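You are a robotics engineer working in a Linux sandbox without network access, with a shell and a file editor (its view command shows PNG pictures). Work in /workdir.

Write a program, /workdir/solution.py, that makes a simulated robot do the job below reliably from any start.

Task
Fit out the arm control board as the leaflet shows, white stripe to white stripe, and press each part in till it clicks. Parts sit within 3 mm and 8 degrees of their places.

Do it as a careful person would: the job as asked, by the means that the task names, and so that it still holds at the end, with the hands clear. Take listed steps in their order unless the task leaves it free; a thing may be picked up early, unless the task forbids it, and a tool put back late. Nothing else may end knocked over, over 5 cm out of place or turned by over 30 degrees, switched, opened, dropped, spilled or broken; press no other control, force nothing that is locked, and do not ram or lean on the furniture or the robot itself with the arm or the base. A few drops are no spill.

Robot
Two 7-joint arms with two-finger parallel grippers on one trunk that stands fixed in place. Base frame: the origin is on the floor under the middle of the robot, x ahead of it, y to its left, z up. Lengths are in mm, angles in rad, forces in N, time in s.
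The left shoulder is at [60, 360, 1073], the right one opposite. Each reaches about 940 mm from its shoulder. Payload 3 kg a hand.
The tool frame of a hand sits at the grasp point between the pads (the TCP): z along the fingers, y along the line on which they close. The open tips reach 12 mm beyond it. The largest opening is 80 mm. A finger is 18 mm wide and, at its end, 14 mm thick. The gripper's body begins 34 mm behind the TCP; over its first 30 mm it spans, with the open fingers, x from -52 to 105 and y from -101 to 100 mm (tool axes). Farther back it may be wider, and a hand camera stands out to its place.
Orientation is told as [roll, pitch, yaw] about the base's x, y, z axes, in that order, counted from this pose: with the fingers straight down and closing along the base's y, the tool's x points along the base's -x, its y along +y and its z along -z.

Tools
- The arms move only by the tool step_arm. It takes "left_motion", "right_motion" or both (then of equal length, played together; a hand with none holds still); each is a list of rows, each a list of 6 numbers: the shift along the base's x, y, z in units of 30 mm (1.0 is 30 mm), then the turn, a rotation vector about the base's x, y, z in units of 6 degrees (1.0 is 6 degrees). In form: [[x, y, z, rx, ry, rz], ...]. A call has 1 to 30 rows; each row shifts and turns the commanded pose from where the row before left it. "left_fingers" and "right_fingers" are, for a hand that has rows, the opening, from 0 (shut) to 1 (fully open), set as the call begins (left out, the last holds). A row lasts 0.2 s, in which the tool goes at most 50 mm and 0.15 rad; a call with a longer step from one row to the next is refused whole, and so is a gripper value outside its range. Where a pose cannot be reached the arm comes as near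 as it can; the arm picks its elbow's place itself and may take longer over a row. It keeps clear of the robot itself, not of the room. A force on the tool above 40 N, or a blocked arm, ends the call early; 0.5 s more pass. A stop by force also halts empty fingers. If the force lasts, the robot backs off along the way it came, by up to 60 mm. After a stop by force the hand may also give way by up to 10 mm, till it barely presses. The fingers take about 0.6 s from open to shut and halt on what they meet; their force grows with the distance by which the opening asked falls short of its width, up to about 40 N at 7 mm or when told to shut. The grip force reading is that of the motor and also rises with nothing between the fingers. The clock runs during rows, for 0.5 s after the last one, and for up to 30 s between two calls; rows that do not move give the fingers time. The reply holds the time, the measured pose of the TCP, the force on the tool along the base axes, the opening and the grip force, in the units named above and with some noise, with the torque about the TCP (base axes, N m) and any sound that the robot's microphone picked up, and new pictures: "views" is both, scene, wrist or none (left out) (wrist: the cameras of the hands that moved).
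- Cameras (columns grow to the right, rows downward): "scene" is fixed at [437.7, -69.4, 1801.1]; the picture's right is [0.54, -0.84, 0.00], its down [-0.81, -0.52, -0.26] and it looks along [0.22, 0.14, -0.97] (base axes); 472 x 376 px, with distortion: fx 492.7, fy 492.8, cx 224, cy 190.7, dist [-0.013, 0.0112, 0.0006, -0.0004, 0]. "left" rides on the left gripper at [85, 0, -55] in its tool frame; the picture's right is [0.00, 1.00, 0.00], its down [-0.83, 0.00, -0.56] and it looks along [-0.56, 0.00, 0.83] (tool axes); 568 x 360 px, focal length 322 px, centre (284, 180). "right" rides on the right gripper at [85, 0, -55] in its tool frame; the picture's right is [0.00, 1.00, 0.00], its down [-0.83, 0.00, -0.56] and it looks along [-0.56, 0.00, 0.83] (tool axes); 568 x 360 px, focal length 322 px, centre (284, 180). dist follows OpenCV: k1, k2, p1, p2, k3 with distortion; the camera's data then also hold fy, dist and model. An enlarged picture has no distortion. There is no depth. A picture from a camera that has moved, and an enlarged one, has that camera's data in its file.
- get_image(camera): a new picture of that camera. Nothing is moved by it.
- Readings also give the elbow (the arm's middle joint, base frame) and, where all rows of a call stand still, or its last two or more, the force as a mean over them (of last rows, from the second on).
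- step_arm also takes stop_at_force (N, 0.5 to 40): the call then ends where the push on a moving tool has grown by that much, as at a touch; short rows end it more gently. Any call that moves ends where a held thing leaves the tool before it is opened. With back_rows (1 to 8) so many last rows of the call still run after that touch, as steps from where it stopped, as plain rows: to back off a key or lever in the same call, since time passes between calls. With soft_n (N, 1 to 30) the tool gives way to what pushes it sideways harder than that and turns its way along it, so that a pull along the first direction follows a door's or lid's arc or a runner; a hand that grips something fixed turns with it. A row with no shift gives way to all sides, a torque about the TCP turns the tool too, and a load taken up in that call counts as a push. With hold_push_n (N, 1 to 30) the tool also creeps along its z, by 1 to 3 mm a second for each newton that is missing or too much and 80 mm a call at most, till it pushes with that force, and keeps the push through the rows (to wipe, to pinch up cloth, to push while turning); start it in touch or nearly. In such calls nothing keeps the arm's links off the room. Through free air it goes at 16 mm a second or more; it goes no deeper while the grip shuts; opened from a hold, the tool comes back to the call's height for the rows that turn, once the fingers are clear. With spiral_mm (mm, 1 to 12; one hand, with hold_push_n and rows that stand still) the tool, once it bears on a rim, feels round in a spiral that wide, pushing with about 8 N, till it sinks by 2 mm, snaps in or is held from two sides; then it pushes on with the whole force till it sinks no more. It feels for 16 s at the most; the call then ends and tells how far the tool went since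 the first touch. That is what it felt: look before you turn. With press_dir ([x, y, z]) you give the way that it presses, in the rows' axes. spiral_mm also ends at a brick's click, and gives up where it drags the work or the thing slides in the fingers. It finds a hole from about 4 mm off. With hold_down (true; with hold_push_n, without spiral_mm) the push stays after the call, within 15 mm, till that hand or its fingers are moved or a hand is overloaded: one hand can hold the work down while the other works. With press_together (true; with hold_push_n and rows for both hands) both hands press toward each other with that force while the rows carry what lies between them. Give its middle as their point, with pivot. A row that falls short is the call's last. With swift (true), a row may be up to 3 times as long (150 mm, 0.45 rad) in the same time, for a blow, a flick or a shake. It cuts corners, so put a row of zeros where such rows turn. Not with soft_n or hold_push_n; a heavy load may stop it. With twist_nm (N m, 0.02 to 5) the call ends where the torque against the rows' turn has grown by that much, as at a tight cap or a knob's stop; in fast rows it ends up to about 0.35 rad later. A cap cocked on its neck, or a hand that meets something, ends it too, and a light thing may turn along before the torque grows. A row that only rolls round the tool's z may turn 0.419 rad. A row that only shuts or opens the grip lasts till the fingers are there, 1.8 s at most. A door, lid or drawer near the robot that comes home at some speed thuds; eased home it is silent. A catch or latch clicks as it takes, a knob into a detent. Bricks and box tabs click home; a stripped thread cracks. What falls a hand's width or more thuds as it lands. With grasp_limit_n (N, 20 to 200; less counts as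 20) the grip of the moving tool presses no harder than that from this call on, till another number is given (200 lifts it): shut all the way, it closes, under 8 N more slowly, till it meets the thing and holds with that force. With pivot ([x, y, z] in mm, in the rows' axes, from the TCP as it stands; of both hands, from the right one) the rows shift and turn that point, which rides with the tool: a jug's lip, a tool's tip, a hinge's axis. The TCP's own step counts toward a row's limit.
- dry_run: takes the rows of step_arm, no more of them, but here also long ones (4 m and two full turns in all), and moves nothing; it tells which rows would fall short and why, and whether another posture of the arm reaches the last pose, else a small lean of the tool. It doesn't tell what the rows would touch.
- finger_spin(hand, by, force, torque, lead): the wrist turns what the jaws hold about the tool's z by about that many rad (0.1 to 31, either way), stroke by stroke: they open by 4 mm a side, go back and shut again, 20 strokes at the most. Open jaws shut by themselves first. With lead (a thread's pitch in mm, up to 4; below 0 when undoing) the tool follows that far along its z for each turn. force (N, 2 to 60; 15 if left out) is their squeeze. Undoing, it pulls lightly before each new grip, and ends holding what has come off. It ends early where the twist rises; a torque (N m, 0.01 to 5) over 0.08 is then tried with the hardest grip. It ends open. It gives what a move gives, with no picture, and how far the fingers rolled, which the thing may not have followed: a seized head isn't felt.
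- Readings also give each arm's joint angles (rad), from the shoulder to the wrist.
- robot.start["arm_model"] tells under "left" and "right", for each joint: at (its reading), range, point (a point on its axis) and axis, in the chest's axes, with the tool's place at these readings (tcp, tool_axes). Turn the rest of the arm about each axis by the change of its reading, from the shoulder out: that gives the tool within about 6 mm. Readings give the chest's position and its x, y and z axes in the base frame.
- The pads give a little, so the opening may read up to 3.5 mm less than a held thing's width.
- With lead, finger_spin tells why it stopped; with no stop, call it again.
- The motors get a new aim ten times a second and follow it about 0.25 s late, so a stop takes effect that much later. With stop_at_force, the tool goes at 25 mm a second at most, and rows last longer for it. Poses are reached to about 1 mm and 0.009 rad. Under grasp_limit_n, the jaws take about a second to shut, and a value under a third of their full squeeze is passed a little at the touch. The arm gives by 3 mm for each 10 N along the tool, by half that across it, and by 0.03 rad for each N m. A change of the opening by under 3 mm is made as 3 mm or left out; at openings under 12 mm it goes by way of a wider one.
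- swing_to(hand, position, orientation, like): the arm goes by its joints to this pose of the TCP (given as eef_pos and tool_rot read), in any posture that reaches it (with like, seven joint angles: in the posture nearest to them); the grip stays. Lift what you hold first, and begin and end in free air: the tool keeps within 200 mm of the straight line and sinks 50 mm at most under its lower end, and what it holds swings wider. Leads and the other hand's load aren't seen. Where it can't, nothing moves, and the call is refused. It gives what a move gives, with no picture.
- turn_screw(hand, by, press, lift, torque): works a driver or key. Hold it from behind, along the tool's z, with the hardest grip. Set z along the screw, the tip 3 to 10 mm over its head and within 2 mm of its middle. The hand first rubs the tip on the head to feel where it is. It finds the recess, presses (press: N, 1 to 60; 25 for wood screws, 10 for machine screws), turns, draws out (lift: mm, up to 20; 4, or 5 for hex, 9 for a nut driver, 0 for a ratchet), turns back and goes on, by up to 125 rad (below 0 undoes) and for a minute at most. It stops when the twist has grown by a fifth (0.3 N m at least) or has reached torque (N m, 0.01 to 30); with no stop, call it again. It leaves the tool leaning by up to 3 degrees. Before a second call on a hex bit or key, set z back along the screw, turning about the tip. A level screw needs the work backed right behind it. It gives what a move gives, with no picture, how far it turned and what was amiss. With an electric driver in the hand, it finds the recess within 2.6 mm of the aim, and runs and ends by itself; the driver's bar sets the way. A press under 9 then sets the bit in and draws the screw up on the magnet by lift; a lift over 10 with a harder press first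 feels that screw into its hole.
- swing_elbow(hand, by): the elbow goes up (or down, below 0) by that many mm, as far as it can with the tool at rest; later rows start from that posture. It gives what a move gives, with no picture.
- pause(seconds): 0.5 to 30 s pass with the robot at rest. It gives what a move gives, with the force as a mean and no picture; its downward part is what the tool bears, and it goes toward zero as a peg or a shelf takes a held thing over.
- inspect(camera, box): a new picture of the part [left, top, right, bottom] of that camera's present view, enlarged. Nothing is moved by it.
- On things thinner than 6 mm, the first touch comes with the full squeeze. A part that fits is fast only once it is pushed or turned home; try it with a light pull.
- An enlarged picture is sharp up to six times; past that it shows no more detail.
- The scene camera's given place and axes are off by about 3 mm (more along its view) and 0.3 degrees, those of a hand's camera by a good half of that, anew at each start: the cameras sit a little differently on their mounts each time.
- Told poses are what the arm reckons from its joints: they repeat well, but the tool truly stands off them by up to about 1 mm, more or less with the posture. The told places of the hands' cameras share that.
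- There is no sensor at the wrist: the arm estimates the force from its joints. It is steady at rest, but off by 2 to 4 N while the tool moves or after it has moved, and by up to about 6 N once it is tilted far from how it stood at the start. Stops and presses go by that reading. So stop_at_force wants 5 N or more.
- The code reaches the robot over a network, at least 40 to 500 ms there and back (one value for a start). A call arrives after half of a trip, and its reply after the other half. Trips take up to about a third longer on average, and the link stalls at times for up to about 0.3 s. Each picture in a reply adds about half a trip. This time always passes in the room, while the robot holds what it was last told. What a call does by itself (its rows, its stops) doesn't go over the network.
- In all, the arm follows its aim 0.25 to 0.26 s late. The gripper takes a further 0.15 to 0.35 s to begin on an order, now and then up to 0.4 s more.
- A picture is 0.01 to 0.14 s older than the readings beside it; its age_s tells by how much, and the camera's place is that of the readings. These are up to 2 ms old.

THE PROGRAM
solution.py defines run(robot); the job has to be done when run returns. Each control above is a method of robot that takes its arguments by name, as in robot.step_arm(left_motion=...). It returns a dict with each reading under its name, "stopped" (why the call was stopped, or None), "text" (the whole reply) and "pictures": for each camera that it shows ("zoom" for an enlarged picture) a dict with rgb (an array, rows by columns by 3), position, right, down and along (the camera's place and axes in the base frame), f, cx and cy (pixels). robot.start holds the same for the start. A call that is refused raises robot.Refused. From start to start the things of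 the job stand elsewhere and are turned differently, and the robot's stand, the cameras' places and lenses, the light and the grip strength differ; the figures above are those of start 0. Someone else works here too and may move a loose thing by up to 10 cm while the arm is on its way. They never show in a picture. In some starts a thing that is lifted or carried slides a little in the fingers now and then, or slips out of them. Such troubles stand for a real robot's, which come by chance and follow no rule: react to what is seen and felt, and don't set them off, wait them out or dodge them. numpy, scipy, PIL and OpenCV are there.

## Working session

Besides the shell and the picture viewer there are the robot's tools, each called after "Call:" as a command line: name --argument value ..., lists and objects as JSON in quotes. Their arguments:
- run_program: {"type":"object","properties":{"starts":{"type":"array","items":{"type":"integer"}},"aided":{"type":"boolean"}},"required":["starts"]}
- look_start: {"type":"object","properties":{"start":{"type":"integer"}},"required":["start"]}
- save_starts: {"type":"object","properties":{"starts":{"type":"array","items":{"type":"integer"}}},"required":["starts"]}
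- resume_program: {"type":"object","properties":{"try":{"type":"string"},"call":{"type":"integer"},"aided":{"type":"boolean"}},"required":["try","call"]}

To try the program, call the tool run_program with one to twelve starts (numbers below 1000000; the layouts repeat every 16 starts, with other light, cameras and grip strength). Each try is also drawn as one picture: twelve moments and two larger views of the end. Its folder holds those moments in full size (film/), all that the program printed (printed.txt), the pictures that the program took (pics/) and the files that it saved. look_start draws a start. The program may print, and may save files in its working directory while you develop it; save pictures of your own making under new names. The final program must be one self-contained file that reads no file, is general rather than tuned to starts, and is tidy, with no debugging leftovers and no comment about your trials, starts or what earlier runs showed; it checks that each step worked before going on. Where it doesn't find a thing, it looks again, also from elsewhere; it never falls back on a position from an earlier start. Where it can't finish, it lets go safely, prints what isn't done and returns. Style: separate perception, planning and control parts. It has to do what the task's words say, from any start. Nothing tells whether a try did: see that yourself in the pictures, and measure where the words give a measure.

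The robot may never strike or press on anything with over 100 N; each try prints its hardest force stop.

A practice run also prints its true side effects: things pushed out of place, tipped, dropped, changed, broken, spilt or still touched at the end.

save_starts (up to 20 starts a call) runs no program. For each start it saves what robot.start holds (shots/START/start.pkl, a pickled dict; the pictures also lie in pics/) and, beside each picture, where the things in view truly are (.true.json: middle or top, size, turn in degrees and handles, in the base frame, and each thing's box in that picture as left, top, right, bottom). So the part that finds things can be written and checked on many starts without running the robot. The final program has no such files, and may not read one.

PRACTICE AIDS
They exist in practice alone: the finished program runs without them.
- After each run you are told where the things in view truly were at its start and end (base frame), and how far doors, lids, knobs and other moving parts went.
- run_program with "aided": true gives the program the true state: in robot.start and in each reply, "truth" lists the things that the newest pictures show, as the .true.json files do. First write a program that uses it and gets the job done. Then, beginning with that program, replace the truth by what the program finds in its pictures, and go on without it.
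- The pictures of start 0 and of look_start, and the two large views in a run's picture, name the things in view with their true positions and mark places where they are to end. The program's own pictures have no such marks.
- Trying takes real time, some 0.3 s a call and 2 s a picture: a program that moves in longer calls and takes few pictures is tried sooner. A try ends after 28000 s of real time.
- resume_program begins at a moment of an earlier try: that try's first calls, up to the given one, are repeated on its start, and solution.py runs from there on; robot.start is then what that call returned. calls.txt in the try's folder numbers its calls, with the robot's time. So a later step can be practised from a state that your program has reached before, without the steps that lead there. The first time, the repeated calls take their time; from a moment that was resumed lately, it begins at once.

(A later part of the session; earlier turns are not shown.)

```bash
cd /workdir; cat src/00_head.py src/10_geom.py src/20_solid.py src/25_kit.py src/27_hand.py
```

```text
"""Fit out the arm control board.

The parts lie strewn about, mostly on their sides.  Each one is measured with a hand camera,
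picked up, passed from hand to hand until it is held from its top, and pressed into its socket.

Sections: geometry, models, perception, planning, control, the job.
Lengths are in mm.  A pose is a 4 x 4 matrix; poses are in the base frame unless named otherwise.
"""
import copy
import itertools
from contextlib import suppress
from dataclasses import dataclass, field, replace
from functools import cache, cached_property

import cv2
import numpy as np
from scipy.spatial import ConvexHull
from scipy.spatial.transform import Rotation, Slerp

# ======================================================================================
# Geometry
# ======================================================================================

UP = np.array([0.0, 0.0, 1.0])


def unit(v):
    v = np.asarray(v, float)
    return v / np.maximum(np.linalg.norm(v, axis=-1, keepdims=True), 1e-12)


def turn(axis, degrees):
    """Rotation matrix about 'x', 'y' or 'z'."""
    return Rotation.from_euler(axis, degrees, degrees=True).as_matrix()


def rotvec(matrix):
    return Rotation.from_matrix(matrix).as_rotvec()


def from_rotvec(vector):
    return Rotation.from_rotvec(vector).as_matrix()


def pose(position=(0, 0, 0), rotation=np.eye(3)):
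    position, rotation = np.asarray(position, float), np.asarray(rotation, float)
    out = np.zeros(np.broadcast_shapes(position.shape[:-1], rotation.shape[:-2]) + (4, 4))
    out[..., :3, :3], out[..., :3, 3], out[..., 3, 3] = rotation, position, 1.0
    return out


def inverse(frame):
    back = np.swapaxes(frame[..., :3, :3], -1, -2)
    return pose(-(back @ frame[..., :3, 3:])[..., 0], back)


def apply(frame, points):
    return np.asarray(points, float) @ frame[:3, :3].T + frame[:3, 3]


def shifted(frame, offset):
    """The pose moved by an offset along the base axes."""
    return pose(frame[..., :3, 3] + offset, frame[..., :3, :3])


def backed(frame, distance):
    """The tool pose drawn back along its fingers."""
    return frame @ pose((0, 0, -distance))


def difference(a, b):
    """Distance in mm and angle in degrees between two poses."""
    angle = np.linalg.norm(rotvec(a[:3, :3].T @ b[:3, :3]))
    return np.linalg.norm(a[:3, 3] - b[:3, 3]), np.degrees(angle)


def blend(a, b, shares):
    """Poses on the straight way from a to b."""
    shares = np.asarray(shares, float)[:, None]
    spin = from_rotvec(shares * rotvec(b[:3, :3] @ a[:3, :3].T))
    return pose(a[:3, 3] + shares * (b[:3, 3] - a[:3, 3]), spin @ a[:3, :3])


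@dataclass
class Boxes:
    """Oriented boxes; the last leading axis counts the boxes of one body."""
    centre: np.ndarray
    axes: np.ndarray
    half: np.ndarray

    @staticmethod
    def from_limits(limits):
        """From rows of (x0, x1, y0, y1, z0, z1)."""
        limits = np.asarray(limits, float)
        low, high = limits[..., 0::2], limits[..., 1::2]
        return Boxes((low + high) / 2, np.broadcast_to(np.eye(3), low.shape + (3,)), np.abs(high - low) / 2)

    @staticmethod
    def join(groups):
        return Boxes(*(np.concatenate([getattr(g, name) for g in groups]) for name in ("centre", "axes", "half")))

    def __getitem__(self, index):
        return Boxes(self.centre[index], self.axes[index], self.half[index])

    def placed(self, frames):
        rotation = frames[..., None, :3, :3]
        centre = (rotation @ self.centre[..., None])[..., 0] + frames[..., None, :3, 3]
        return Boxes(centre, rotation @ self.axes, np.broadcast_to(self.half, centre.shape))

    def grown(self, margin):
        return Boxes(self.centre, self.axes, self.half + margin)

    def near(self, point, radius):
        local = np.abs(((point - self.centre)[:, None, :] @ self.axes)[:, 0])
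        return self[np.linalg.norm(np.maximum(local - self.half, 0), axis=1) < radius]


def pair_gaps(a, b):
    """Width of the best separating slab between boxes a[i] and b[i]; below zero they overlap."""
    relative = np.swapaxes(a.axes, -1, -2) @ b.axes
    size = np.abs(relative)
    offset = ((b.centre - a.centre)[:, None, :] @ a.axes)[:, 0]
    gap = (np.abs(offset) - a.half - (size @ b.half[..., None])[..., 0]).max(1)
    offset_b = (offset[:, None, :] @ relative)[:, 0]
    gap = np.maximum(gap, (np.abs(offset_b) - b.half - (a.half[:, None, :] @ size)[:, 0]).max(1))
    rest_b = b.half[:, None, [1, 2, 0]] * size[:, :, [2, 0, 1]] + b.half[:, None, [2, 0, 1]] * size[:, :, [1, 2, 0]]
    for i, j, k in ((0, 1, 2), (1, 2, 0), (2, 0, 1)):
        length = np.sqrt(np.maximum(1 - relative[:, i] ** 2, 1e-9))
        reach = a.half[:, j, None] * size[:, k] + a.half[:, k, None] * size[:, j] + rest_b[:, i]
        apart = np.abs(offset[:, k, None] * relative[:, j] - offset[:, j, None] * relative[:, k]) - reach
        gap = np.maximum(gap, np.where(length > 0.05, apart / length, -1e9).max(1))
    return gap


def gaps(bodies, obstacles, limit=12.0):
    """For each box of each body, its distance from the nearest obstacle, up to a limit."""
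    shape = bodies.centre.shape[:-1]
    flat = Boxes(bodies.centre.reshape(-1, 3), bodies.axes.reshape(-1, 3, 3), bodies.half.reshape(-1, 3))
    radius = np.linalg.norm(flat.half, axis=1)
    out = np.full(len(radius), float(limit))
    for centre, axes, half in zip(obstacles.centre, obstacles.axes, obstacles.half):
        outside = np.maximum(np.abs((flat.centre - centre) @ axes) - half, 0)
        close = np.flatnonzero(np.linalg.norm(outside, axis=1) - radius < out)
        if len(close):
            other = Boxes(centre[None], axes[None], half[None])
            out[close] = np.minimum(out[close], pair_gaps(flat[close], other))
    return out.reshape(shape)


class Chain:
    """Kinematics of one arm, from the joint axes that the robot tells."""

    REST = np.array([0.3, 0.2, 0.1, 2.1, 0.0, 0.8, -0.8])
    STIFFNESS = np.array([0.0, 0.0, 1.0, 0.0, 0.1, 0.0, 0.1])
    LEVER = 300.0

    def __init__(self, model, chest):
        self.zero = np.array(model["at"])
        self.low, self.high = np.array(model["range"]).T
        self.points = apply(chest, model["point"])
        self.axes = unit(np.array(model["axis"]) @ chest[:3, :3].T)
        self.tool = chest @ pose(model["tcp"], Rotation.from_matrix(np.array(model["tool_axes"]).T).as_matrix())

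    def forward(self, joints):
        """Tool poses, with a point on each joint and its axis, for rows of joint angles."""
        rotation, shift = np.eye(3)[None], np.zeros((len(joints), 3))
        points, axes = [], []
        for point, axis, angle in zip(self.points, self.axes, (joints - self.zero).T):
            points.append(rotation @ point + shift)
            axes.append(np.broadcast_to(rotation @ axis, shift.shape))
            cross = np.cross(np.eye(3), axis)
            angle = angle[:, None, None]
            rotation = rotation @ (np.eye(3) + np.sin(angle) * cross + (1 - np.cos(angle)) * (cross @ cross))
            shift = points[-1] - rotation @ point
        return pose(shift, rotation) @ self.tool, np.stack(points, 1), np.stack(axes, 1)

    def solve(self, targets):
        """Joint angles for tool poses, and how far they stay from the limits (below zero: out of reach)."""
        joints = np.tile(self.REST, (len(targets), 1))
        middle = (self.low[6] + self.high[6]) / 2
        for step in range(26):
            tools, points, axes = self.forward(joints)
            if step == 0:
                across = np.einsum("ni,nij->nj", targets[:, :3, 0], tools[:, :3, :3])
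                joints[:, 6] += np.arctan2(across[:, 1], across[:, 0]) * (axes[:, 6] * tools[:, :3, 2]).sum(1)
                continue
            error = np.hstack([(targets[:, :3, 3] - tools[:, :3, 3]) / self.LEVER,
                               rotvec(targets[:, :3, :3] @ np.swapaxes(tools[:, :3, :3], 1, 2))])
            jacobian = np.concatenate([np.cross(axes, tools[:, None, :3, 3] - points) / self.LEVER, axes], 2)
            gram = np.swapaxes(jacobian, 1, 2) @ jacobian + 0.003 * np.eye(6)
            drift = np.zeros_like(joints)
            if step < 20:
                crowding = np.maximum(self.low + 0.3 - joints, 0) - np.maximum(joints - self.high + 0.3, 0)
                drift = 0.3 * self.STIFFNESS * (self.REST - joints) + (0.8 * crowding if step > 9 else 0)
            wanted = error - (drift[:, None, :] @ jacobian)[:, 0]
            move = drift + (jacobian @ np.linalg.solve(gram, wanted[..., None]))[..., 0]
            joints += move / np.maximum(1, np.abs(move).max(1, keepdims=True) / 0.5)
            if step < 10:
                joints[:, 6] = (joints[:, 6] - middle + np.pi) % (2 * np.pi) - np.pi + middle
            joints[:, :6] = np.clip(joints[:, :6], self.low[:6], self.high[:6])
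        room = np.minimum(joints - self.low, self.high - joints)
        room[:, 3] = np.minimum(room[:, 3], joints[:, 3] - 0.62)
        return joints, np.where(np.abs(error).max(1) < 0.01, room.min(1), -1.0)




# ======================================================================================
# Models
# ======================================================================================

(MAT, FOAM, TABLE, STEEL, LACQUER, BLACK, WHITE, SILVER, GOLD, GREEN, MOSS, TEAL, PURPLE, RED, YELLOW, CYAN, NAVY,
 HOLLOW, PRINT, OTHER) = range(20)


def block(x, y, z, bevel=0.0, corner=0.0, taper=(0.0, 0.0, 0.0)):
    """Corners of a box with the spans x, y, z; a single number is a width about zero.

    All edges may be bevelled, the upright ones cut off, or the lower end drawn in by (dx, dy) over a height.
    """
    spans = np.array([(-s / 2, s / 2) if np.isscalar(s) else s for s in (x, y, z)], float)
    signs = np.array(list(itertools.product((-1, 1), repeat=3)))
    corners = spans.mean(1) + signs * (spans[:, 1] - spans[:, 0]) / 2
    if bevel:
        return np.vstack([corners - signs * bevel * (1 - keep) for keep in np.eye(3)])
    if corner:
        return np.vstack([corners - signs * corner * cut for cut in np.eye(3)[:2]])
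    if taper[2]:
        low = signs[:, 2] < 0
        return np.vstack([corners + low[:, None] * UP * taper[2], (corners - signs * (*taper[:2], 0))[low]])
    return corners


def around(middle, width):
    return middle - width / 2, middle + width / 2


def disc(x, y, radius, z, sides=12):
    angles = np.arange(sides) * 2 * np.pi / sides
    return np.array([(x + radius * np.cos(a), y + radius * np.sin(a), h) for a in angles for h in z])


class Shape:
    """A rigid thing made of convex solids, each given as (colour, corner points)."""

    def __init__(self, solids, spacing=0.8):
        self.spacing = spacing
        self.colours = np.array([colour for colour, _ in solids] + [OTHER])
        self.corners = np.vstack([points for _, points in solids])
        low, high = self.corners.min(0), self.corners.max(0)
        self.middle = (low + high) / 2
        self.radius = np.linalg.norm(self.corners - self.middle, axis=1).max()
        self.centres = np.array([(points.min(0) + points.max(0)) / 2 for _, points in solids])
        self.radii = np.array([np.linalg.norm(np.ptp(points, axis=0)) / 2 for _, points in solids])
        self.planes, ends, sides, first = [], [], [], 0
        for _, points in solids:
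            hull = ConvexHull(points)
            self.planes.append(np.unique(hull.equations.round(6), axis=0))
            for i, neighbours in enumerate(hull.neighbors):
                for k, j in enumerate(neighbours):
                    if i < j and hull.equations[i, :3] @ hull.equations[j, :3] < 0.999:
                        ends.append(first + np.delete(hull.simplices[i], k))
                        sides.append(hull.equations[[i, j], :3])
            first += len(points)
        ends = np.array(ends)
        lengths = np.linalg.norm(self.corners[ends[:, 1]] - self.corners[ends[:, 0]], axis=1)
        counts = np.round(lengths / spacing - 0.3).astype(int).clip(0)
        edge = np.repeat(np.arange(len(ends)), counts)
        order = np.random.default_rng(0).permutation(len(edge))
        self.shares = np.concatenate([(np.arange(n) + 0.5) / n for n in counts if n])[order, None]
        self.ends = ends[edge[order]]
        start, end = self.corners[self.ends[:, 0]], self.corners[self.ends[:, 1]]
        self.edge_points = start + self.shares * (end - start)
        self.edge_ways = unit(end - start)
        self.edge_sides = np.array(sides)[edge[order]]

    def cast(self, origins, rays):
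        """For unit rays: distance to the first hit, with the colour and the normal there."""
        origins = np.broadcast_to(origins, rays.shape)
        along = self.centres @ rays.T - (origins * rays).sum(1)
        away = (self.centres ** 2).sum(1)[:, None] - 2 * self.centres @ origins.T + (origins ** 2).sum(1)
        close = away - along ** 2 < self.radii[:, None] ** 2
        depth, solid, normal = np.full(len(rays), np.inf), np.full(len(rays), -1), np.zeros(rays.shape)
        for index in np.flatnonzero(close.any(1)):
            which, planes = np.flatnonzero(close[index]), self.planes[index]
            slope = planes[:, :3] @ rays[which].T + 1e-12
            meet = -(planes[:, :3] @ origins[which].T + planes[:, 3:]) / slope
            entries = np.where(slope < 0, meet, -np.inf)
            entry = entries.max(0)
            hit = (entry < np.where(slope > 0, meet, np.inf).min(0)) & (entry < depth[which]) & (entry > 0)
            which = which[hit]
            depth[which], solid[which], normal[which] = entry[hit], index, planes[entries[:, hit].argmax(0), :3]
        return depth, self.colours[solid], normal


def pair(offset):
    return -offset, offset


def prong(colour, x, width, thickness, taper):
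    return colour, block(around(x, width), thickness, (-PIN_LENGTH, 0), taper=taper)


def motor_plug():
    solids = [(GREEN, block(22, 10, (0, 15), bevel=0.6)),
              prong(GREEN, -4.6, 9.2, 5, (0.8, 0.8, 1.5)), prong(GREEN, 6.7, 5, 5, (0.8, 0.8, 1.5))]
    for x in (np.arange(4) - 1.5) * 5.05:
        solids += [(MOSS, block(around(x, 3.5), (5, 5.05), (6, 10.5))), (SILVER, disc(x, 0, 1.95, (15, 15.15), 8))]
    return solids


def carrier(colour, width, length, row, pins):
    """A small circuit board on two rows of pins, with its white stripe."""
    solids = [(colour, block(width, length, (2.5, 4.1))),
              (WHITE, block(width - 0.2, (0.1 - length / 2, 4.1 - length / 2), (4.1, 4.2)))]
    for x in pair(row):
        solids.append((BLACK, block(around(x, 2.5), pins * 2.54, (0, 2.5))))
        solids += [(GOLD, block(around(x, 0.85), around(y, 0.85), (-PIN_LENGTH, 5)))
                   for y in (np.arange(pins) - (pins - 1) / 2) * 2.54]
    return solids


def driver(colour):
    fins = [(colour, block(around(x, 1.4), (-5, 9), (7, 16))) for x in (np.arange(5) - 2) * 2.9]
    return carrier(colour, 16, 23, 6.35, 8) + [(colour, block(13, (-5, 9), (4.1, 7)))] + fins


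def relay():
    blades = [prong(SILVER, x, 1.3, 8, (0.35, 0.35, 1.5)) for x in pair(6)]
    return [(NAVY, block(19, 15.4, (0, 16), bevel=0.6))] + blades


def fuse(colour):
    blades = [prong(SILVER, x, 5.1, 0.8, (0.25, 0.25, 1.5)) for x in pair(4.75)]
    return [(colour, block(18.9, 4.4, (0, 10.4), bevel=0.4)), (colour, block(19, 5.4, (10.4, 13), bevel=0.4))] + blades


def fan():
    solids = [(BLACK, block(86, 40, (22, 24.6), corner=2.6)), (BLACK, block(40, 40, (24.6, 34.7), corner=2.6))]
    for x in pair(40):
        solids += [(BLACK, block(around(x, 5.8), 19.8, (0, 22))), prong(BLACK, x, 3, 14, (0.65, 0.65, 1.5))]
    return solids + [(SILVER, disc(x, y, 2, (34.7, 35.1), 8)) for x in pair(16) for y in pair(16)]


def arming_plug():
    round_ = np.arange(6) * np.pi / 3
    wire = 4.9 + 1.8 * np.cos(round_)
    rings = [np.column_stack([wire * np.cos(a), 1.8 * np.sin(round_), 18 + wire * np.sin(a)])
             for a in np.linspace(-0.5, np.pi + 0.5, 8)]
    return [(YELLOW, block(20, 10.1, (0, 16.1), bevel=1.1)), prong(YELLOW, -4, 7.4, 6.1, (0.8, 0.8, 1.6)),
            prong(YELLOW, 5.8, 4.1, 4.1, (0.8, 0.8, 1.6))] + [(RED, np.vstack(two)) for two in zip(rings, rings[1:])]


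@dataclass(eq=False)
class Kind:
    """A kind of part.  Its frame lies under its body: pins down, stripe toward -y, wide prong toward -x.

    hull: boxes that enclose it.  grips: boxes that the pads may squeeze, each with the axes on which they may.
    """
    name: str
    solids: list
    colour: int
    hull: list
    grips: list
    keyed: bool = True

    @cached_property
    def shape(self):
        return Shape(self.solids)

    @cached_property
    def boxes(self):
        return Boxes.from_limits(self.hull)


def module(name, solids, colour, width, length, row, pins, top):
    board = (*pair(width / 2), *pair(length / 2), 2.5, 4.1)
    rows = [(*around(x, 2.5), *pair(pins * 1.27), 0, 2.5) for x in pair(row)]
    rows += [(*around(x, 1), *pair(pins * 1.27 - 0.8), -PIN_LENGTH, 0) for x in pair(row)]
    return Kind(name, solids, colour, [top, board] + rows, [(top, "xy"), (board, "xy")])


def canned(name, colour, width, length, row, pins, can):
    solids = carrier(colour, width, length, row, pins) + [(SILVER, block(13, can, (4.1, 10), bevel=0.4))]
    return module(name, solids, colour, width, length, row, pins, (-6.5, 6.5, *can, 4.1, 10))


def plain(name, solids, colour, body, others, keyed=True):
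    return Kind(name, solids, colour, [body] + others, [(body, "xy")], keyed)


PIN_LENGTH = 6.0
HEAT_SINK = (-6.5, 6.5, -5, 9, 4.1, 16)
FUSE_BODY, FUSE_BLADES = (-9.5, 9.5, -2.6, 2.6, 0, 13), [(-7.3, 7.3, -0.5, 0.5, -6, 0)]
FAN_BODY, FAN_PLATE = (-20, 20, -20, 20, 22, 35), (-43, 43, -20, 20, 22, 24.6)
FAN_LEGS = [(*around(x, 6), -10, 10, 0, 22) for x in pair(40)]

MOTOR_PLUG = plain("motor plug", motor_plug(), GREEN, (-11, 11, -5, 5, 0, 15), [(-9.2, 9.2, -2.5, 2.5, -6, 0)])
PURPLE_DRIVER = module("purple stepper driver", driver(PURPLE), PURPLE, 16, 23, 6.35, 8, HEAT_SINK)
RED_DRIVER = module("red stepper driver", driver(RED), RED, 16, 23, 6.35, 8, HEAT_SINK)
NETWORK = canned("network module", TEAL, 20, 30, 7.62, 8, (-1.1, 11.9))
PROCESSOR = canned("processor module", BLACK, 23, 42, 8.89, 14, (-7.1, 18.1))
RELAY = plain("relay", relay(), NAVY, (-9.5, 9.5, -7.7, 7.7, 0, 16), [(-6.7, 6.7, -4, 4, -6, 0)], keyed=False)
RED_FUSE = plain("10 A fuse", fuse(RED), RED, FUSE_BODY, FUSE_BLADES, keyed=False)
BLUE_FUSE = plain("15 A fuse", fuse(CYAN), CYAN, FUSE_BODY, FUSE_BLADES, keyed=False)
FAN = Kind("fan", fan(), BLACK,
           [FAN_BODY, FAN_PLATE] + FAN_LEGS + [(*around(x, 3), -7, 7, -6, 0) for x in pair(40)],
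           [(FAN_BODY, "xyz")] + [(leg, "xy") for leg in FAN_LEGS], keyed=False)
ARMING_PLUG = plain("arming plug", arming_plug(), YELLOW, (-10, 10, -5, 5, 0, 16),
                    [(-7.7, 7.9, -3, 3, -6, 0), (-6.7, 6.7, -1.8, 1.8, 16, 24.7)])
KINDS = (MOTOR_PLUG, PURPLE_DRIVER, RED_DRIVER, NETWORK, PROCESSOR, RELAY, RED_FUSE, BLUE_FUSE, FAN, ARMING_PLUG)

# The board's frame lies in the middle of its top face: x away from the robot, y to the left.
SOCKET_HEIGHT = 6.8
PLATE_TOP, FOAM_TOP, MAT_TOP, TABLE_TOP = -11.7, -6.0, -20.0, -22.0
AXIS_ROWS = (78, 38, -2, -42)
FOAM_PADS = [(-163, 110, 143.8, 260, MAT_TOP, FOAM_TOP), (-163, 110, -260, -143.8, MAT_TOP, FOAM_TOP),
             (-177.6, -141.8, -55.7, 55.7, MAT_TOP, FOAM_TOP)]
PAD_MIDDLE = 203.0
CIRCUIT_LIMITS = (-70, 70, -105, 105, -1.6, 0)
PLATE_LIMITS = (-85.3, 85.3, -121.2, 121.2, MAT_TOP, PLATE_TOP)
MAT_LIMITS = (-230, 135, -300, 300, TABLE_TOP - 30, MAT_TOP)
TABLE_LIMITS = (-250, 450, -900, 900, TABLE_TOP - 120, TABLE_TOP)


def sockets():
    """Colour and limits of each socket."""
    rows = [(GREEN, 54, y, 9, 22.6) for y in AXIS_ROWS]
    rows += [(BLACK, 14, y + side, 24.2, 5.3) for y in AXIS_ROWS for side in pair(6.35)]
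    rows += [(BLACK, -40, 78 + side, 39.5, 5.3) for side in pair(8.89)]
    rows += [(BLACK, -44, 33 + side, 24.2, 5.3) for side in pair(7.62)]
    rows += [(BLACK, -44, y + side, 12, 5.2) for y in (-12, -52) for side in pair(6)]
    rows += [(WHITE, 14, y, 18, 7) for y in (58, -22)] + [(WHITE, x, -84, 5.2, 18.7) for x in (20, -12)]
    rows += [(YELLOW, 54, -80, 10.2, 11.4), (YELLOW, 54, -89.8, 8.2, 8.2)]
    return [(colour, (*around(x, depth), *around(y, width), 0, SOCKET_HEIGHT)) for colour, x, y, depth, width in rows]


def board_solids():
    stripes = [(-2.5, y, 18) for y in AXIS_ROWS] + [(-63.8, 78, 23), (-61.8, 33, 20)]
    solids = [slab(LACQUER, CIRCUIT_LIMITS), slab(STEEL, PLATE_LIMITS)]
    solids += [(WHITE, block(around(x, 4), around(y, width), (0, 0.1))) for x, y, width in stripes]
    for colour, limits in sockets():
        solids.append(slab(colour, limits))
        if colour in (BLACK, WHITE):
            solids.append(slab(HOLLOW, np.add(limits, (0.75, -0.75, 0.75, -0.75, SOCKET_HEIGHT - 0.1, 0.02))))
    return solids


def slab(colour, limits):
    return colour, block(*np.reshape(limits, (3, 2)))


BOARD = Shape(board_solids(), spacing=1.5)
PADS = Shape([slab(FOAM, limits) for limits in FOAM_PADS], spacing=4)
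STUD = PRINT, disc(114, -280, 7, (MAT_TOP, MAT_TOP + 2))
GROUND = Shape([slab(MAT, MAT_LIMITS), slab(TABLE, TABLE_LIMITS), STUD], spacing=100)

# The leaflet's frame lies in the middle of its lower edge, z up its slope.
# Its dark drawings are given as (y, z, width, height).
LEAFLET_LEAN = 30.0
LEAFLET_LIMITS = (0, 150, -212, 212, 0, 308)
LEAFLET = Shape([slab(PRINT, (0, 3, *LEAFLET_LIMITS[2:]))], spacing=100)
DRAWINGS = ((152, 231, 74, 50), (100, 55, 92, 62), (-102, 48, 96, 67))


@dataclass(eq=False)
class Seat:
    kind: Kind
    x: float
    y: float

    def poses(self, board):
        """The poses in which the part sits rightly."""
        return board @ pose((self.x, self.y, SOCKET_HEIGHT), turn("z", [-90] if self.kind.keyed else [-90, 90]))

    def __str__(self):
        return f"{self.kind.name} at ({self.x}, {self.y}) on the board"


# The leaflet's steps, in their order.
STEPS = (
    [Seat(MOTOR_PLUG, 54, y) for y in AXIS_ROWS],
    [Seat(kind, 14, y) for kind, y in zip((PURPLE_DRIVER, PURPLE_DRIVER, RED_DRIVER, PURPLE_DRIVER), AXIS_ROWS)],
    [Seat(PROCESSOR, -40, 78), Seat(NETWORK, -44, 33)],
    [Seat(RELAY, -44, -12), Seat(RELAY, -44, -52)],
    [Seat(RED_FUSE, 20, -84), Seat(BLUE_FUSE, -12, -84)],
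    [Seat(FAN, 14, 18)],
    [Seat(ARMING_PLUG, 54, -84)],
)

# The hand, in its tool frame.
TIP, PAD_BACK, PAD_HALF, WIDEST = 12.0, -5.7, 8.8, 80.0
DOWNWARD = np.diag([-1.0, 1.0, -1.0])
FINGER = np.array([(-6.6, 6.6, 0, 14.3, 10, TIP), (-PAD_HALF, PAD_HALF, 0, 14.3, PAD_BACK, 10),
                   (-10, 10, 8, 21.5, -15, PAD_BACK), (-11.2, 11.2, 12.5, 29, -37, -15)])
PALM = np.array([(-23, 23, -103, 103, -100, -36), (-53, -26, -17, 17, -87, -47), (74, 112, -14, 14, -86, -48),
                 (23, 80, -5, 5, -104, -64), (-48, 48, -48, 48, -215, -100), (-50, 10, -90, 90, -150, -105)], float)


def hand_limits(opening, travel=0.0):
    """Limits of the boxes of hands, the fingers' first; these also fill the travel over which each one closes."""
    opening, travel = np.broadcast_arrays(np.asarray(opening, float), travel)
    fingers = np.broadcast_to(FINGER, opening.shape + FINGER.shape).copy()
    fingers[..., 2] += (opening / 2 - travel)[..., None]
    fingers[..., 3] += (opening / 2)[..., None]
    mirrored = fingers * (1, 1, -1, -1, 1, 1)
    both = np.stack([fingers, mirrored], -2).reshape(opening.shape + (8, 6))
    return np.concatenate([both, np.broadcast_to(PALM, opening.shape + PALM.shape)], -2)


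def hand_boxes(opening, travel=0.0):
    return Boxes.from_limits(hand_limits(opening, travel))


def finger_solids(opening):
    """Both fingers; each solid is given by its rings of (half width, inner face, outer face, z)."""
    tip = ((8.8, 9.2), (7.25, 10.75), (5.4, 11.8))
    finger = ((BLACK, [(x, 0, 9.43, z) for x, z in ((8.77, -5.64), *tip)]),
              (WHITE, [(x, 9.43, 14.27, z) for x, z in ((8.85, -6), *tip)]),
              (WHITE, [(8.85, 8.1, 14.27, -6), (11.1, 17.6, 29.1, -24)]))
    return [(colour, np.array([(x, side * (opening / 2 + y), z) for half, *faces, z in rings
                               for x in pair(half) for y in faces]))
            for colour, rings in finger for side in (-1, 1)]


@cache
def finger_shape(opening):
    return Shape(finger_solids(opening))


@cache
def hand_shape(opening):
    """The hand, to tell what it hides."""
    rest = [slab(OTHER, limits) for limits in hand_limits(opening)[6:]]
    return Shape(finger_solids(opening) + rest, spacing=50)
```

```bash
cd /workdir; cat src/55_grasp.py src/57_plan.py
```

```text
PLAY, GIVE, LEAST_OPENING = 2.0, 2.0, 12.5
STANDOFF = 45.0


@dataclass
class Grasps:
    """Rows of grasps.

    tools: the hand's pose in the frame of the part.  family: shared by grasps that differ by a shift alone.
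    area: what each pad bears on.  lever: how far that lies beside the axis along which the part is pressed home.
    """
    tools: np.ndarray
    width: np.ndarray
    family: np.ndarray
    area: np.ndarray
    lever: np.ndarray
    cost: np.ndarray
    number: np.ndarray

    @staticmethod
    def stack(groups):
        columns = [np.concatenate(column) for column in zip(*groups)]
        return Grasps(*columns, np.arange(len(columns[0])))

    def __getitem__(self, index):
        return Grasps(*(column[index] for column in vars(self).values()))

    def __len__(self):
        return len(self.width)

    def charged(self, cost):
        """The grasps at a higher cost, cheapest first, without those that cost too much."""
        total = self.cost + cost
        order = np.argsort(total, kind="stable")
        return replace(self, cost=total)[order[total[order] < 50]]

    def hands(self, play=PLAY):
        """The boxes that the hand fills while it closes from some play on each side."""
        opening = np.maximum(self.width + 2 * play, LEAST_OPENING)
        return hand_boxes(opening, (opening - self.width) / 2).placed(self.tools)


def pad_points():
    """Points on a pad's face, as (x, z), with the area that each stands for; two grooves cross the face."""
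    x, z = (a.ravel() for a in np.meshgrid(np.arange(-8.25, 8.3, 1.1), np.arange(-5.1, 11.5, 1.1)))
    area = 1.21 * np.where((np.abs(x) < 3) | (np.abs(z - 3) < 3), 0.4, 1.0) * (np.abs(x) + z < 17.8)
    return np.column_stack([x, z]), area


@cache
def grasps_of(kind):
    """All grasps in which the pads squeeze two opposite faces of a part and touch nothing else of it."""
    points, areas = pad_points()
    found = []
    faces = [(Boxes.from_limits(box), "xyz".index(name)) for box, names in kind.grips for name in names]
    for (box, axis), angle in itertools.product(faces, range(0, 360, 15)):
        closing = np.eye(3)[axis]
        along = from_rotvec(np.radians(angle) * closing) @ np.roll(closing, 1)
        axes = np.column_stack([np.cross(closing, along), closing, along])
        step = (1.0 if angle % 90 == 0 else 1.5) * (2 if kind is FAN else 1)
        wide, _, deep = box.half @ np.abs(axes)
        sideways = np.arange(0, wide + 6.5, step)
        depths = deep - 0.45 - TIP - step * np.arange(-8 // step, 2 * deep / step)
        offsets = np.array(list(itertools.product(np.r_[-sideways[:0:-1], sideways], depths)))
        spots = (offsets[:, None] + points) @ axes[:, ::2].T
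        bearing = np.clip(np.where(closing, 9, box.half - np.abs(spots)).min(2) + 0.5, 0, 1) * areas
        area = bearing.sum(1)
        middle = box.centre + (bearing[..., None] * spots).sum(1) / np.maximum(area, 1e-6)[:, None]
        lever = np.linalg.norm(middle[:, :2] * (1, 1) if axis < 2 else np.full((len(area), 1), 99.0), axis=1)
        tools, width = pose(box.centre + offsets @ axes[:, ::2].T, axes), 2 * box.half[axis]
        hand = Boxes.from_limits(hand_limits(width + 12.4, 6) + (-0.8, 0.8, 0, 0, -30, 0.6))
        good = area > 7
        good[good] = gaps(hand.placed(tools[good]), kind.boxes, 1).min(1) > 0
        for roll in (0, 180):
            same = np.ones(good.sum())
            found.append((tools[good] @ pose(rotation=turn("z", roll)), width * same, len(found) * same,
                          area[good], lever[good], 0 * same))
    return Grasps.stack(found)


def pinches_of(part):
    """Grasps from above across whatever stands out of a part as it lies, good enough to move it elsewhere.

    Thin pins would dig into a pad, so a grasp that bears on them is a last resort.
    """
    shape = part.kind.shape
    points = np.vstack([shape.corners, shape.edge_points[:900]])
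    points, on_pin = points - shape.middle, (points[:, 2] < -1) & (GOLD in shape.colours)
    leans = ((0, 0), (0, 18), (0, -18), (0, 35), (0, -35), (15, 0), (-15, 0), (30, 0), (-30, 0))
    found = []
    for yaw, tilt in itertools.product(np.arange(0, 180, 7.5), leans):
        axes = part.pose[:3, :3].T @ Rotation.from_euler("ZXY", (yaw, *tilt), degrees=True).as_matrix() @ DOWNWARD
        x, y, z = (points @ axes).T
        depths = z.max() - 0.4 - TIP - np.array([0, 1, 2, 3.5, 5, 7, 9, 12])
        offsets = np.array(list(itertools.product(np.arange(-8, 9, 2.0), depths)))
        beside, ahead = np.abs(x - offsets[:, :1]), z - offsets[:, 1:]
        on_pad = (beside < PAD_HALF + 0.7) & (ahead > PAD_BACK) & (ahead < TIP + 0.5)
        well_on = (beside < PAD_HALF - 1.6) & (ahead > PAD_BACK + 2) & (ahead < TIP - 1.3)
        reach, spans, pricks = [], [], False
        for outward in pair(y):
            reach.append(np.where(on_pad, outward, -99).max(1))
            touch = well_on & (outward > reach[-1][:, None] - 0.7)
            pricks |= (on_pad & on_pin & (outward > reach[-1][:, None] - 1.5)).any(1)
            spans.append([[np.where(touch, way * along, -999).max(1) for way in pair(1)] for along in (x, z)])
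        first, second = np.array(spans)
        apart = np.linalg.norm((-first - second[:, ::-1]).max(1).clip(0), axis=0)
        width = reach[0] + reach[1]
        skew = np.degrees(np.arctan2(apart, width))
        good = (skew < 33) & (width > 4) & (width < 66)
        middles = np.column_stack([offsets[:, 0], (reach[1] - reach[0]) / 2, offsets[:, 1]])
        tools, width = pose(shape.middle + middles[good] @ axes.T, axes), width[good]
        cost = (skew / 20) ** 2 + (offsets[:, 0] / 10) ** 2 + 0.07 * (depths[0] - offsets[:, 1])
        cost = cost[good] + 1 + (tilt[0] / 35) ** 2 + 10 * pricks[good]
        for roll in (0, 180):
            same = np.ones(len(width))
            found.append((tools @ pose(rotation=turn("z", roll)), width, len(found) * same, 30 * same, 99 * same, cost))
    return Grasps.stack(found)


def tightness(gap, scale):
    """Cost of passing things at a gap; none from 2.5 times the scale on."""
    return np.where(gap > 0.15 * scale, (scale / np.maximum(gap, 1e-3) - 0.4).clip(0), np.inf)


def crowding(hands, obstacles):
    """Cost of hands among obstacles.  The fingertips may come down very near what lies below them."""
    cost = np.full(len(hands.centre), np.inf)
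    obstacles = obstacles.near(hands.centre[:, 0].mean(0), 330) if len(cost) else obstacles
    free = np.flatnonzero(gaps(hands[:, :4], obstacles, 1).min(1, initial=1) > 0.2)
    raised = hands[free]
    raised.centre[:, :4] += 3 * UP
    gap = gaps(raised, obstacles, 10)
    cost[free] = tightness(gap[:, :8].min(1, initial=9), 1.25) + tightness(gap[:, 8:].min(1, initial=99) - 1.5, 3.3)
    return cost


def strain(arm, tools, obstacles):
    """Cost of reaching these poses and of backing off from them."""
    ends = np.concatenate([tools, shifted(backed(tools, 25), 25 * UP)])
    joints, room = arm.chain.solve(ends)
    clear = gaps(arm_boxes(arm, ends, joints, hand_boxes(20)[:0]), obstacles, 20).min(1)
    room = np.where(clear > 12, room, -1).reshape(2, -1).min(0)
    across = (-arm.sign * tools[:, 1, 3] - 170).clip(0) / 120
    return np.where(room > 0.04, 4 * (0.3 - room).clip(0) + across, np.inf)


def by_family(grasps, judge):
    """A cost judged on the first grasp of each family alone."""
    if not len(grasps):
        return np.zeros(0)
    _, first, member = np.unique(grasps.family, return_index=True, return_inverse=True)
    return judge(grasps[first])[member]


def lean(tools):
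    """How far the fingers point away from straight down, in degrees."""
    return np.degrees(np.arccos(np.clip(-tools[..., 2, 2], -1, 1)))


def picking_grasps(arm, part, grasps, obstacles):
    """Those of the grasps by which an arm can pick a part up."""
    tilt = lean(part.pose @ grasps.tools)
    grasps = grasps.charged(np.where(tilt < 62, 0.5 * (tilt / 40) ** 2 + 22 / grasps.area, np.inf))
    grasps = grasps.charged(by_family(grasps, lambda some: strain(arm, part.pose @ some.tools, obstacles)))
    return grasps.charged(crowding(replace(grasps, tools=part.pose @ grasps.tools).hands(), obstacles))


def pressing_grasps(arm, grasps, seat_poses, obstacles):
    """Those of the grasps with which an arm can press a part into one of these poses."""
    tilt = lean(grasps.tools)
    grasps = grasps.charged(np.where(tilt < 47, (tilt / 30) ** 2 + 50 / grasps.area + (grasps.lever / 4) ** 2, np.inf))
    grasps = grasps[grasps.cost < 7]
    costs = []
    for frame in seat_poses:
        cost = by_family(grasps, lambda some: strain(arm, frame @ some.tools, obstacles))
        near = np.isfinite(cost)
        cost[near] += crowding(replace(grasps, tools=frame @ grasps.tools)[near].hands(2.5), obstacles)
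        costs.append(cost)
    return grasps.charged(np.min(costs, 0))


def plan_station(giver, taker, give, take, bench):
    """A pose of the part at which both arms can hold it with these grasps, and its cost; None if there is none."""
    across = unit(take.tools[:3, 2] - give.tools[:3, 2])
    above = unit(-take.tools[:3, 2] - give.tools[:3, 2] + 1e-3 * (give.tools[:3, 0] + give.tools[:3, 1]))
    above = unit(above - across * (above @ across))
    level = np.array([giver.sign * np.cross(across, above), giver.sign * across, above])
    angles = list(itertools.product((0, -25, 25, -50, 50), (0, -20, 20), range(0, 360, 20)))
    rotations = Rotation.from_euler("ZXY", angles, degrees=True).as_matrix() @ level
    rotations = rotations[np.maximum(lean(rotations @ give.tools[:3, :3]), lean(rotations @ take.tools[:3, :3])) < 102]
    obstacles = bench.obstacles()
    hands = [hand_boxes(grasp.width + 12) for grasp in (give, take)]
    for height in (110, 150, 200):
        places = apply(bench.board, [(-110, 0, height), (-30, 0, height)])
        places[:, 1] *= 0.3
        frames = pose(places[:, None], rotations).reshape(-1, 4, 4)
        for grasp, hand in zip((give, take), hands):
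            frames = frames[gaps(hand.placed(frames @ grasp.tools), obstacles, 20).min(1, initial=20) > 16]
        cost, arms = np.zeros(len(frames)), []
        for arm, grasp, hand in zip((giver, taker), (give, take), hands):
            if not len(frames):
                break
            tools = np.concatenate([frames @ grasp.tools, backed(frames @ grasp.tools, STANDOFF)])
            joints, room = arm.chain.solve(tools)
            arms.append(arm_boxes(arm, tools[:len(frames)], joints[:len(frames)], hand))
            clear = gaps(arms[-1][:, -2:], obstacles, 20).min(1) > 18
            room = room.reshape(2, -1).min(0)
            away = np.abs(joints[:len(frames)] - arm.chain.REST).sum(1)
            cost += np.where(clear & (room > 0.1), 3 * (0.4 - room).clip(0) + 0.05 * away, np.inf)
        for index in np.argsort(cost)[:12]:
            ours, theirs = (boxes[index] for boxes in arms)
            if cost[index] < 9 and min(gaps(ours[-2:], theirs, 30).min(), gaps(theirs[-2:], ours, 30).min()) > 20:
                return frames[index], cost[index] + (height - 110) / 200
    return None


def hemming(arm, tools):
    """For poses in free air: no cost if the arm gets there and back off clear of all things, else an endless one."""
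    ends = np.concatenate([tools, backed(tools, STANDOFF)])
    joints, room = arm.chain.solve(ends)
    boxes = arm_boxes(arm, ends, joints, hand_boxes(arm.opening))
    clear = np.minimum(gaps(boxes, arm.bench.obstacles(), 20).min(1), gaps(boxes[:, -2:], arm.obstacles(), 20).min(1))
    return np.where(((room > 0.04) & (clear > 11)).reshape(2, -1).all(0), 0, np.inf)


@dataclass
class Pass:
    """A hand-over: the two grasps, and the pose of the part meanwhile."""
    give: Grasps
    take: Grasps
    station: np.ndarray
    cost: float


def holding_boxes(grasp):
    """The boxes, in the part's frame, that a hand fills while it holds a part and lets go of it."""
    return hand_boxes(grasp.width + 6, 3 + GIVE / 2).placed(grasp.tools)


def meeting_cost(holding, takes):
    """Cost of the nearness of one hand, given as boxes in the part's frame, to the hands of other grasps."""
    gap = gaps(takes.hands(3.0), holding, 8)
    return tightness(gap[:, :8].min(1, initial=9) - 0.6, 1.3) + tightness(gap[:, 8:].min(1, initial=9) - 2, 2.0)


def thinned(grasps, count):
    """At most so many of the grasps of each family, spread over the cheapest of each sideways offset or depth."""
    local = np.round((grasps.tools[:, None, :3, 3] @ grasps.tools[:, :3, :3])[:, 0, ::2], 1)
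    keep = np.zeros(len(grasps), bool)
    for column in local.T:
        keep[np.unique(np.column_stack([grasps.family, column]), axis=0, return_index=True)[1]] = True
    return grasps[keep][:count]


def plan_pass(giver, taker, gives, takes, bench, ceiling=12.0):
    """The cheapest hand-over from one of these grasps to one of those; None if none stays below the ceiling."""
    takes, pairs, best = thinned(takes, 400), [], ceiling
    for give in thinned(gives, 500):
        rivals = takes[give.cost + takes.cost < min(best + 0.8, ceiling)]
        if not len(rivals):
            break
        rivals = rivals[rivals.tools[:, :3, 2] @ give.tools[:3, 2] < 0.3]
        rivals = rivals.charged(give.cost + meeting_cost(holding_boxes(give), rivals))
        for index in np.unique(rivals.family, return_index=True)[1]:
            pairs.append((rivals.cost[index], give, rivals[index]))
            best = min(best, rivals.cost[index])
    plan, tried = None, set()
    for cost, give, take in sorted(pairs, key=lambda entry: entry[0]):
        if cost + 0.3 > (plan.cost if plan else ceiling) or len(tried) > 7:
            break
        if (give.family, take.family) not in tried:
            tried.add((give.family, take.family))
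            station = plan_station(giver, taker, give, take, bench)
            if station and (plan is None or cost + station[1] < plan.cost):
                plan = Pass(give, take, station[0], cost + station[1])
    return plan


RESERVE = 1.2


def openness(points, sides, bodies):
    """For each side, the share of the points that the bodies do not hide from there."""
    origins, rays = np.repeat(points, len(sides), 0), np.tile(sides, (len(points), 1))
    hidden = np.zeros(len(rays), bool)
    for shape, frame in bodies:
        hidden |= shape.cast(apply(inverse(frame), origins), rays @ frame[:3, :3])[0] < 250
    return 1 - hidden.reshape(len(points), -1).mean(0)


def novelty(target, sides, eyes):
    """For each side, the sine of its angle with the nearest line of sight that was used already."""
    return np.linalg.norm(np.cross(sides[:, None], unit(np.array(eyes) - target)), axis=2).min(1)


def remoteness(tools, tool):
    """How far each of some poses lies from one pose; four degrees count as a millimetre."""
    cosine = ((tools[:, :3, :3] * tool[:3, :3]).sum((1, 2)) - 1) / 2
    return np.linalg.norm(tools[:, :3, 3] - tool[:3, 3], axis=1) + np.degrees(np.arccos(cosine.clip(-1, 1))) / 4


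def shunning(grasps, failures):
    """The grasps, at a higher cost where they are like those that failed."""
    return grasps.charged(sum((1.5 * (remoteness(grasps.tools, tool) < 7) for tool in failures), 0.0))


def grasp_of(arm):
    """The grasp in which an arm holds its part, as one row."""
    tool, grasps = inverse(arm.held.pose), grasps_of(arm.held.kind)
    off = remoteness(grasps.tools, tool) + (np.abs(grasps.width - arm.opening - GIVE) - 2).clip(0)
    grasp = replace(grasps[[off.argmin()]], tools=tool[None])
    return grasp if off.min() < 6 else replace(grasp, width=np.array([arm.opening + GIVE]), lever=np.array([99.0]))


def plan_presses(arm, seat, bench, failures):
    """The grasps with which an arm can fill a seat."""
    poses = shifted(seat.poses(bench.board), -RESERVE * UP)
    return pressing_grasps(arm, shunning(grasps_of(seat.kind), failures), poses, bench.obstacles())


def plan_press(arm, seat, bench, failures):
    """The pose in which an arm can press the part that it holds into a seat; None if its grasp does not allow it."""
    grasp, best = shunning(grasp_of(arm), failures), (9.0, None)
    for frame in seat.poses(bench.board):
        usable = pressing_grasps(arm, grasp, [shifted(frame, 0.3 * UP)], bench.obstacles())
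        if len(usable) and usable.cost[0] < best[0]:
            best = usable.cost[0], frame
    return best[1]


@dataclass
class Fetch:
    """A part to pick up, and how; aside tells that it is only to be laid elsewhere."""
    arm: "Arm"
    part: Part
    grasp: Grasps
    cost: float
    aside: bool = False


def is_pinned(part, bench):
    """Whether another loose part lies over this one."""
    raised = part.kind.boxes.placed(shifted(part.pose, np.arange(0, 40, 4)[:, None] * UP))
    clear = [gaps(raised, other.boxes, 1).min(1) for other in bench.loose if other is not part]
    return any(gap.min() < min(gap[0], 0) - 2 for gap in clear)


def plan_fetch(seat, parts, arms, bench, failures, ceiling):
    """The best way to pick up one of these parts so that it gets to the seat with one hand-over at most."""
    presses = {arm: plan_presses(arm, seat, bench, failures) for arm in arms}
    grasps = shunning(grasps_of(seat.kind), failures)
    options = [(arm, part, picking_grasps(arm, part, grasps, bench.obstacles([part])))
               for part in parts if not is_pinned(part, bench) for arm in arms]
    options = sorted((option for option in options if len(option[2])), key=lambda option: option[2].cost[0])
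    plan = None
    for arm, part, picks in options:
        _, ours, theirs = np.intersect1d(picks.number, presses[arm].number, return_indices=True)
        direct = picks[ours].charged(presses[arm].cost[theirs])
        if len(direct) and direct.cost[0] < ceiling:
            plan, ceiling = Fetch(arm, part, direct[0], direct.cost[0]), direct.cost[0]
    for arm, part, picks in options:
        if ceiling > 3.5 and len(presses[arm.other]):
            passing = plan_pass(arm, arm.other, picks, presses[arm.other], bench, ceiling - 0.5)
            if passing and passing.cost + 0.5 < ceiling:
                plan, ceiling = Fetch(arm, part, passing.give, passing.cost + 0.5), passing.cost + 0.5
    return plan


def plan_removal(parts, arms, bench, failures, ceiling):
    """The best way to pick up the first of these parts that can be picked up at all, to lay it elsewhere."""
    for part in parts:
        if is_pinned(part, bench):
            continue
        obstacles, plans = bench.obstacles([part]), []
        for grasps, arm in itertools.product((grasps_of(part.kind), pinches_of(part)), arms):
            picks = picking_grasps(arm, part, shunning(grasps, failures), obstacles)
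            if len(picks) and picks.cost[0] < ceiling:
                plans.append(Fetch(arm, part, picks[0], picks.cost[0], aside=True))
        if plans:
            return min(plans, key=lambda plan: plan.cost)
    return None


def parts_near(parts, bench, reach):
    """The other loose parts that come within reach of these, nearest first."""
    boxes = Boxes.join([part.boxes for part in parts])
    apart = {other: gaps(other.boxes, boxes, reach).min() for other in bench.loose if other not in parts}
    return sorted((other for other in apart if apart[other] < reach), key=apart.get)


def plan_next_pick(seat, arms, bench, failures):
    """What to pick up next for a seat: its part, or else something that is in the way; None if nothing can be."""
    seated = Part(seat.kind, seat.poses(bench.board)[0])
    on_board = [part for part in parts_near([seated], bench, 25) if part.middle[2] > bench.board[2, 3]]
    if on_board:
        return (plan_removal(on_board, arms, bench, failures, 30)
                or plan_removal(parts_near(on_board, bench, 60), arms, bench, failures, 30))
    parts = [part for part in bench.loose if part.kind is seat.kind]
    for ceiling in (7, 14):
        plan = (plan_fetch(seat, parts, arms, bench, failures, ceiling)
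                or plan_removal([part for part in parts if not bench.lies_free(part)], arms, bench, failures, ceiling)
                or plan_removal(parts_near(parts, bench, 4 * ceiling), arms, bench, failures, ceiling))
        if plan:
            return plan
    return plan_removal(parts + parts_near([seated], bench, 100), arms, bench, failures, 30)


def plan_lift(arm, obstacles):
    """Two poses by which an arm lifts what it has just grasped, with the least rubbing on the things around."""
    tool, obstacles = arm.aim, obstacles.near(arm.aim[:3, 3], 250)
    sideways = directions(range(0, 360, 45), (0,))
    ways = []
    for nudge, way in itertools.product([0 * UP, *(4 * sideways), *(9 * sideways)], (UP, -tool[:3, 2])):
        first = shifted(tool, nudge + 1.5 * UP)
        probes = shifted(first, np.array([0, 3, 6, 10, 15, 21, 28, 36])[:, None] * way)
        rubbing = (-gaps(arm.boxes.placed(probes), obstacles, 1).min(1) - 1).clip(0).max()
        ways.append((rubbing + 0.15 * np.linalg.norm(nudge), first, shifted(first, STANDOFF * way)))
    return min(ways, key=lambda way: way[0])[1:]


def wiggle(tool, centre):
    """Rows of poses that work a part round a small circle and twist it to and fro, to find the mouth of its socket."""
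    angles = np.linspace(0, 3 * np.pi, 13)[1:]
    shifts = 2.5 * np.column_stack([np.cos(angles), np.sin(angles), 0 * angles])
    twists = turn("z", 2 * np.sin(angles * 4 / 3))
    return np.concatenate([pose(centre + shifts - twists @ centre, twists) @ tool, tool[None]])


def plan_put_down(arm, bench):
    """Tool poses, best first, at which the held part lies about flat on a free spot that both arms reach."""
    shape, held = arm.held.body
    spots = apply(bench.board, [(x, y, FOAM_TOP) for x in range(-115, 70, 20) for y in pair(PAD_MIDDLE)])
    reach = np.max([np.linalg.norm((spots - each.chain.points[0])[:, :2], axis=1) for each in (arm, arm.other)], 0)
    room = np.min([np.linalg.norm(spots - part.middle, axis=1) - part.kind.shape.radius for part in bench.loose]
                  + [np.full(len(spots), 200)], 0) - shape.radius
    costs = (reach - 600).clip(0) / 80 + (60 - room).clip(0) / 8
    spots, costs = spots[np.argsort(costs)[:6]], np.sort(costs)[:6]
    leans = np.array(list(itertools.product(range(-45, 46, 5), repeat=2)))
    rotations = Rotation.from_euler("XY", leans, degrees=True).as_matrix() @ DOWNWARD
    middle = apply(held, shape.middle)
    lowest = np.vstack([apply(held, shape.corners), finger_shape(round(arm.opening + 10)).corners]) - middle
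    heights = -(lowest @ rotations[:, 2].T).min(0)
    tumble = heights / 2.5 + (lean(rotations) / 40) ** 2
    tools, total = [], []
    for index, yaw in itertools.product(np.argsort(tumble)[[0, 3, 10]], range(0, 360, 30)):
        rotation = turn("z", yaw) @ rotations[index]
        tools.append(pose(spots + (heights[index] + 0.5) * UP - rotation @ middle, rotation))
        total.append(costs + tumble[index])
    tools, obstacles = np.concatenate(tools), bench.obstacles()
    total = (np.concatenate(total) + strain(arm, tools, obstacles) + 0.002 * remoteness(tools, arm.tool)
             + crowding(hand_boxes(arm.opening + 10).placed(shifted(tools, 1.5 * UP)), obstacles))
    return tools[np.argsort(total)[:np.isfinite(total).sum()]]
```

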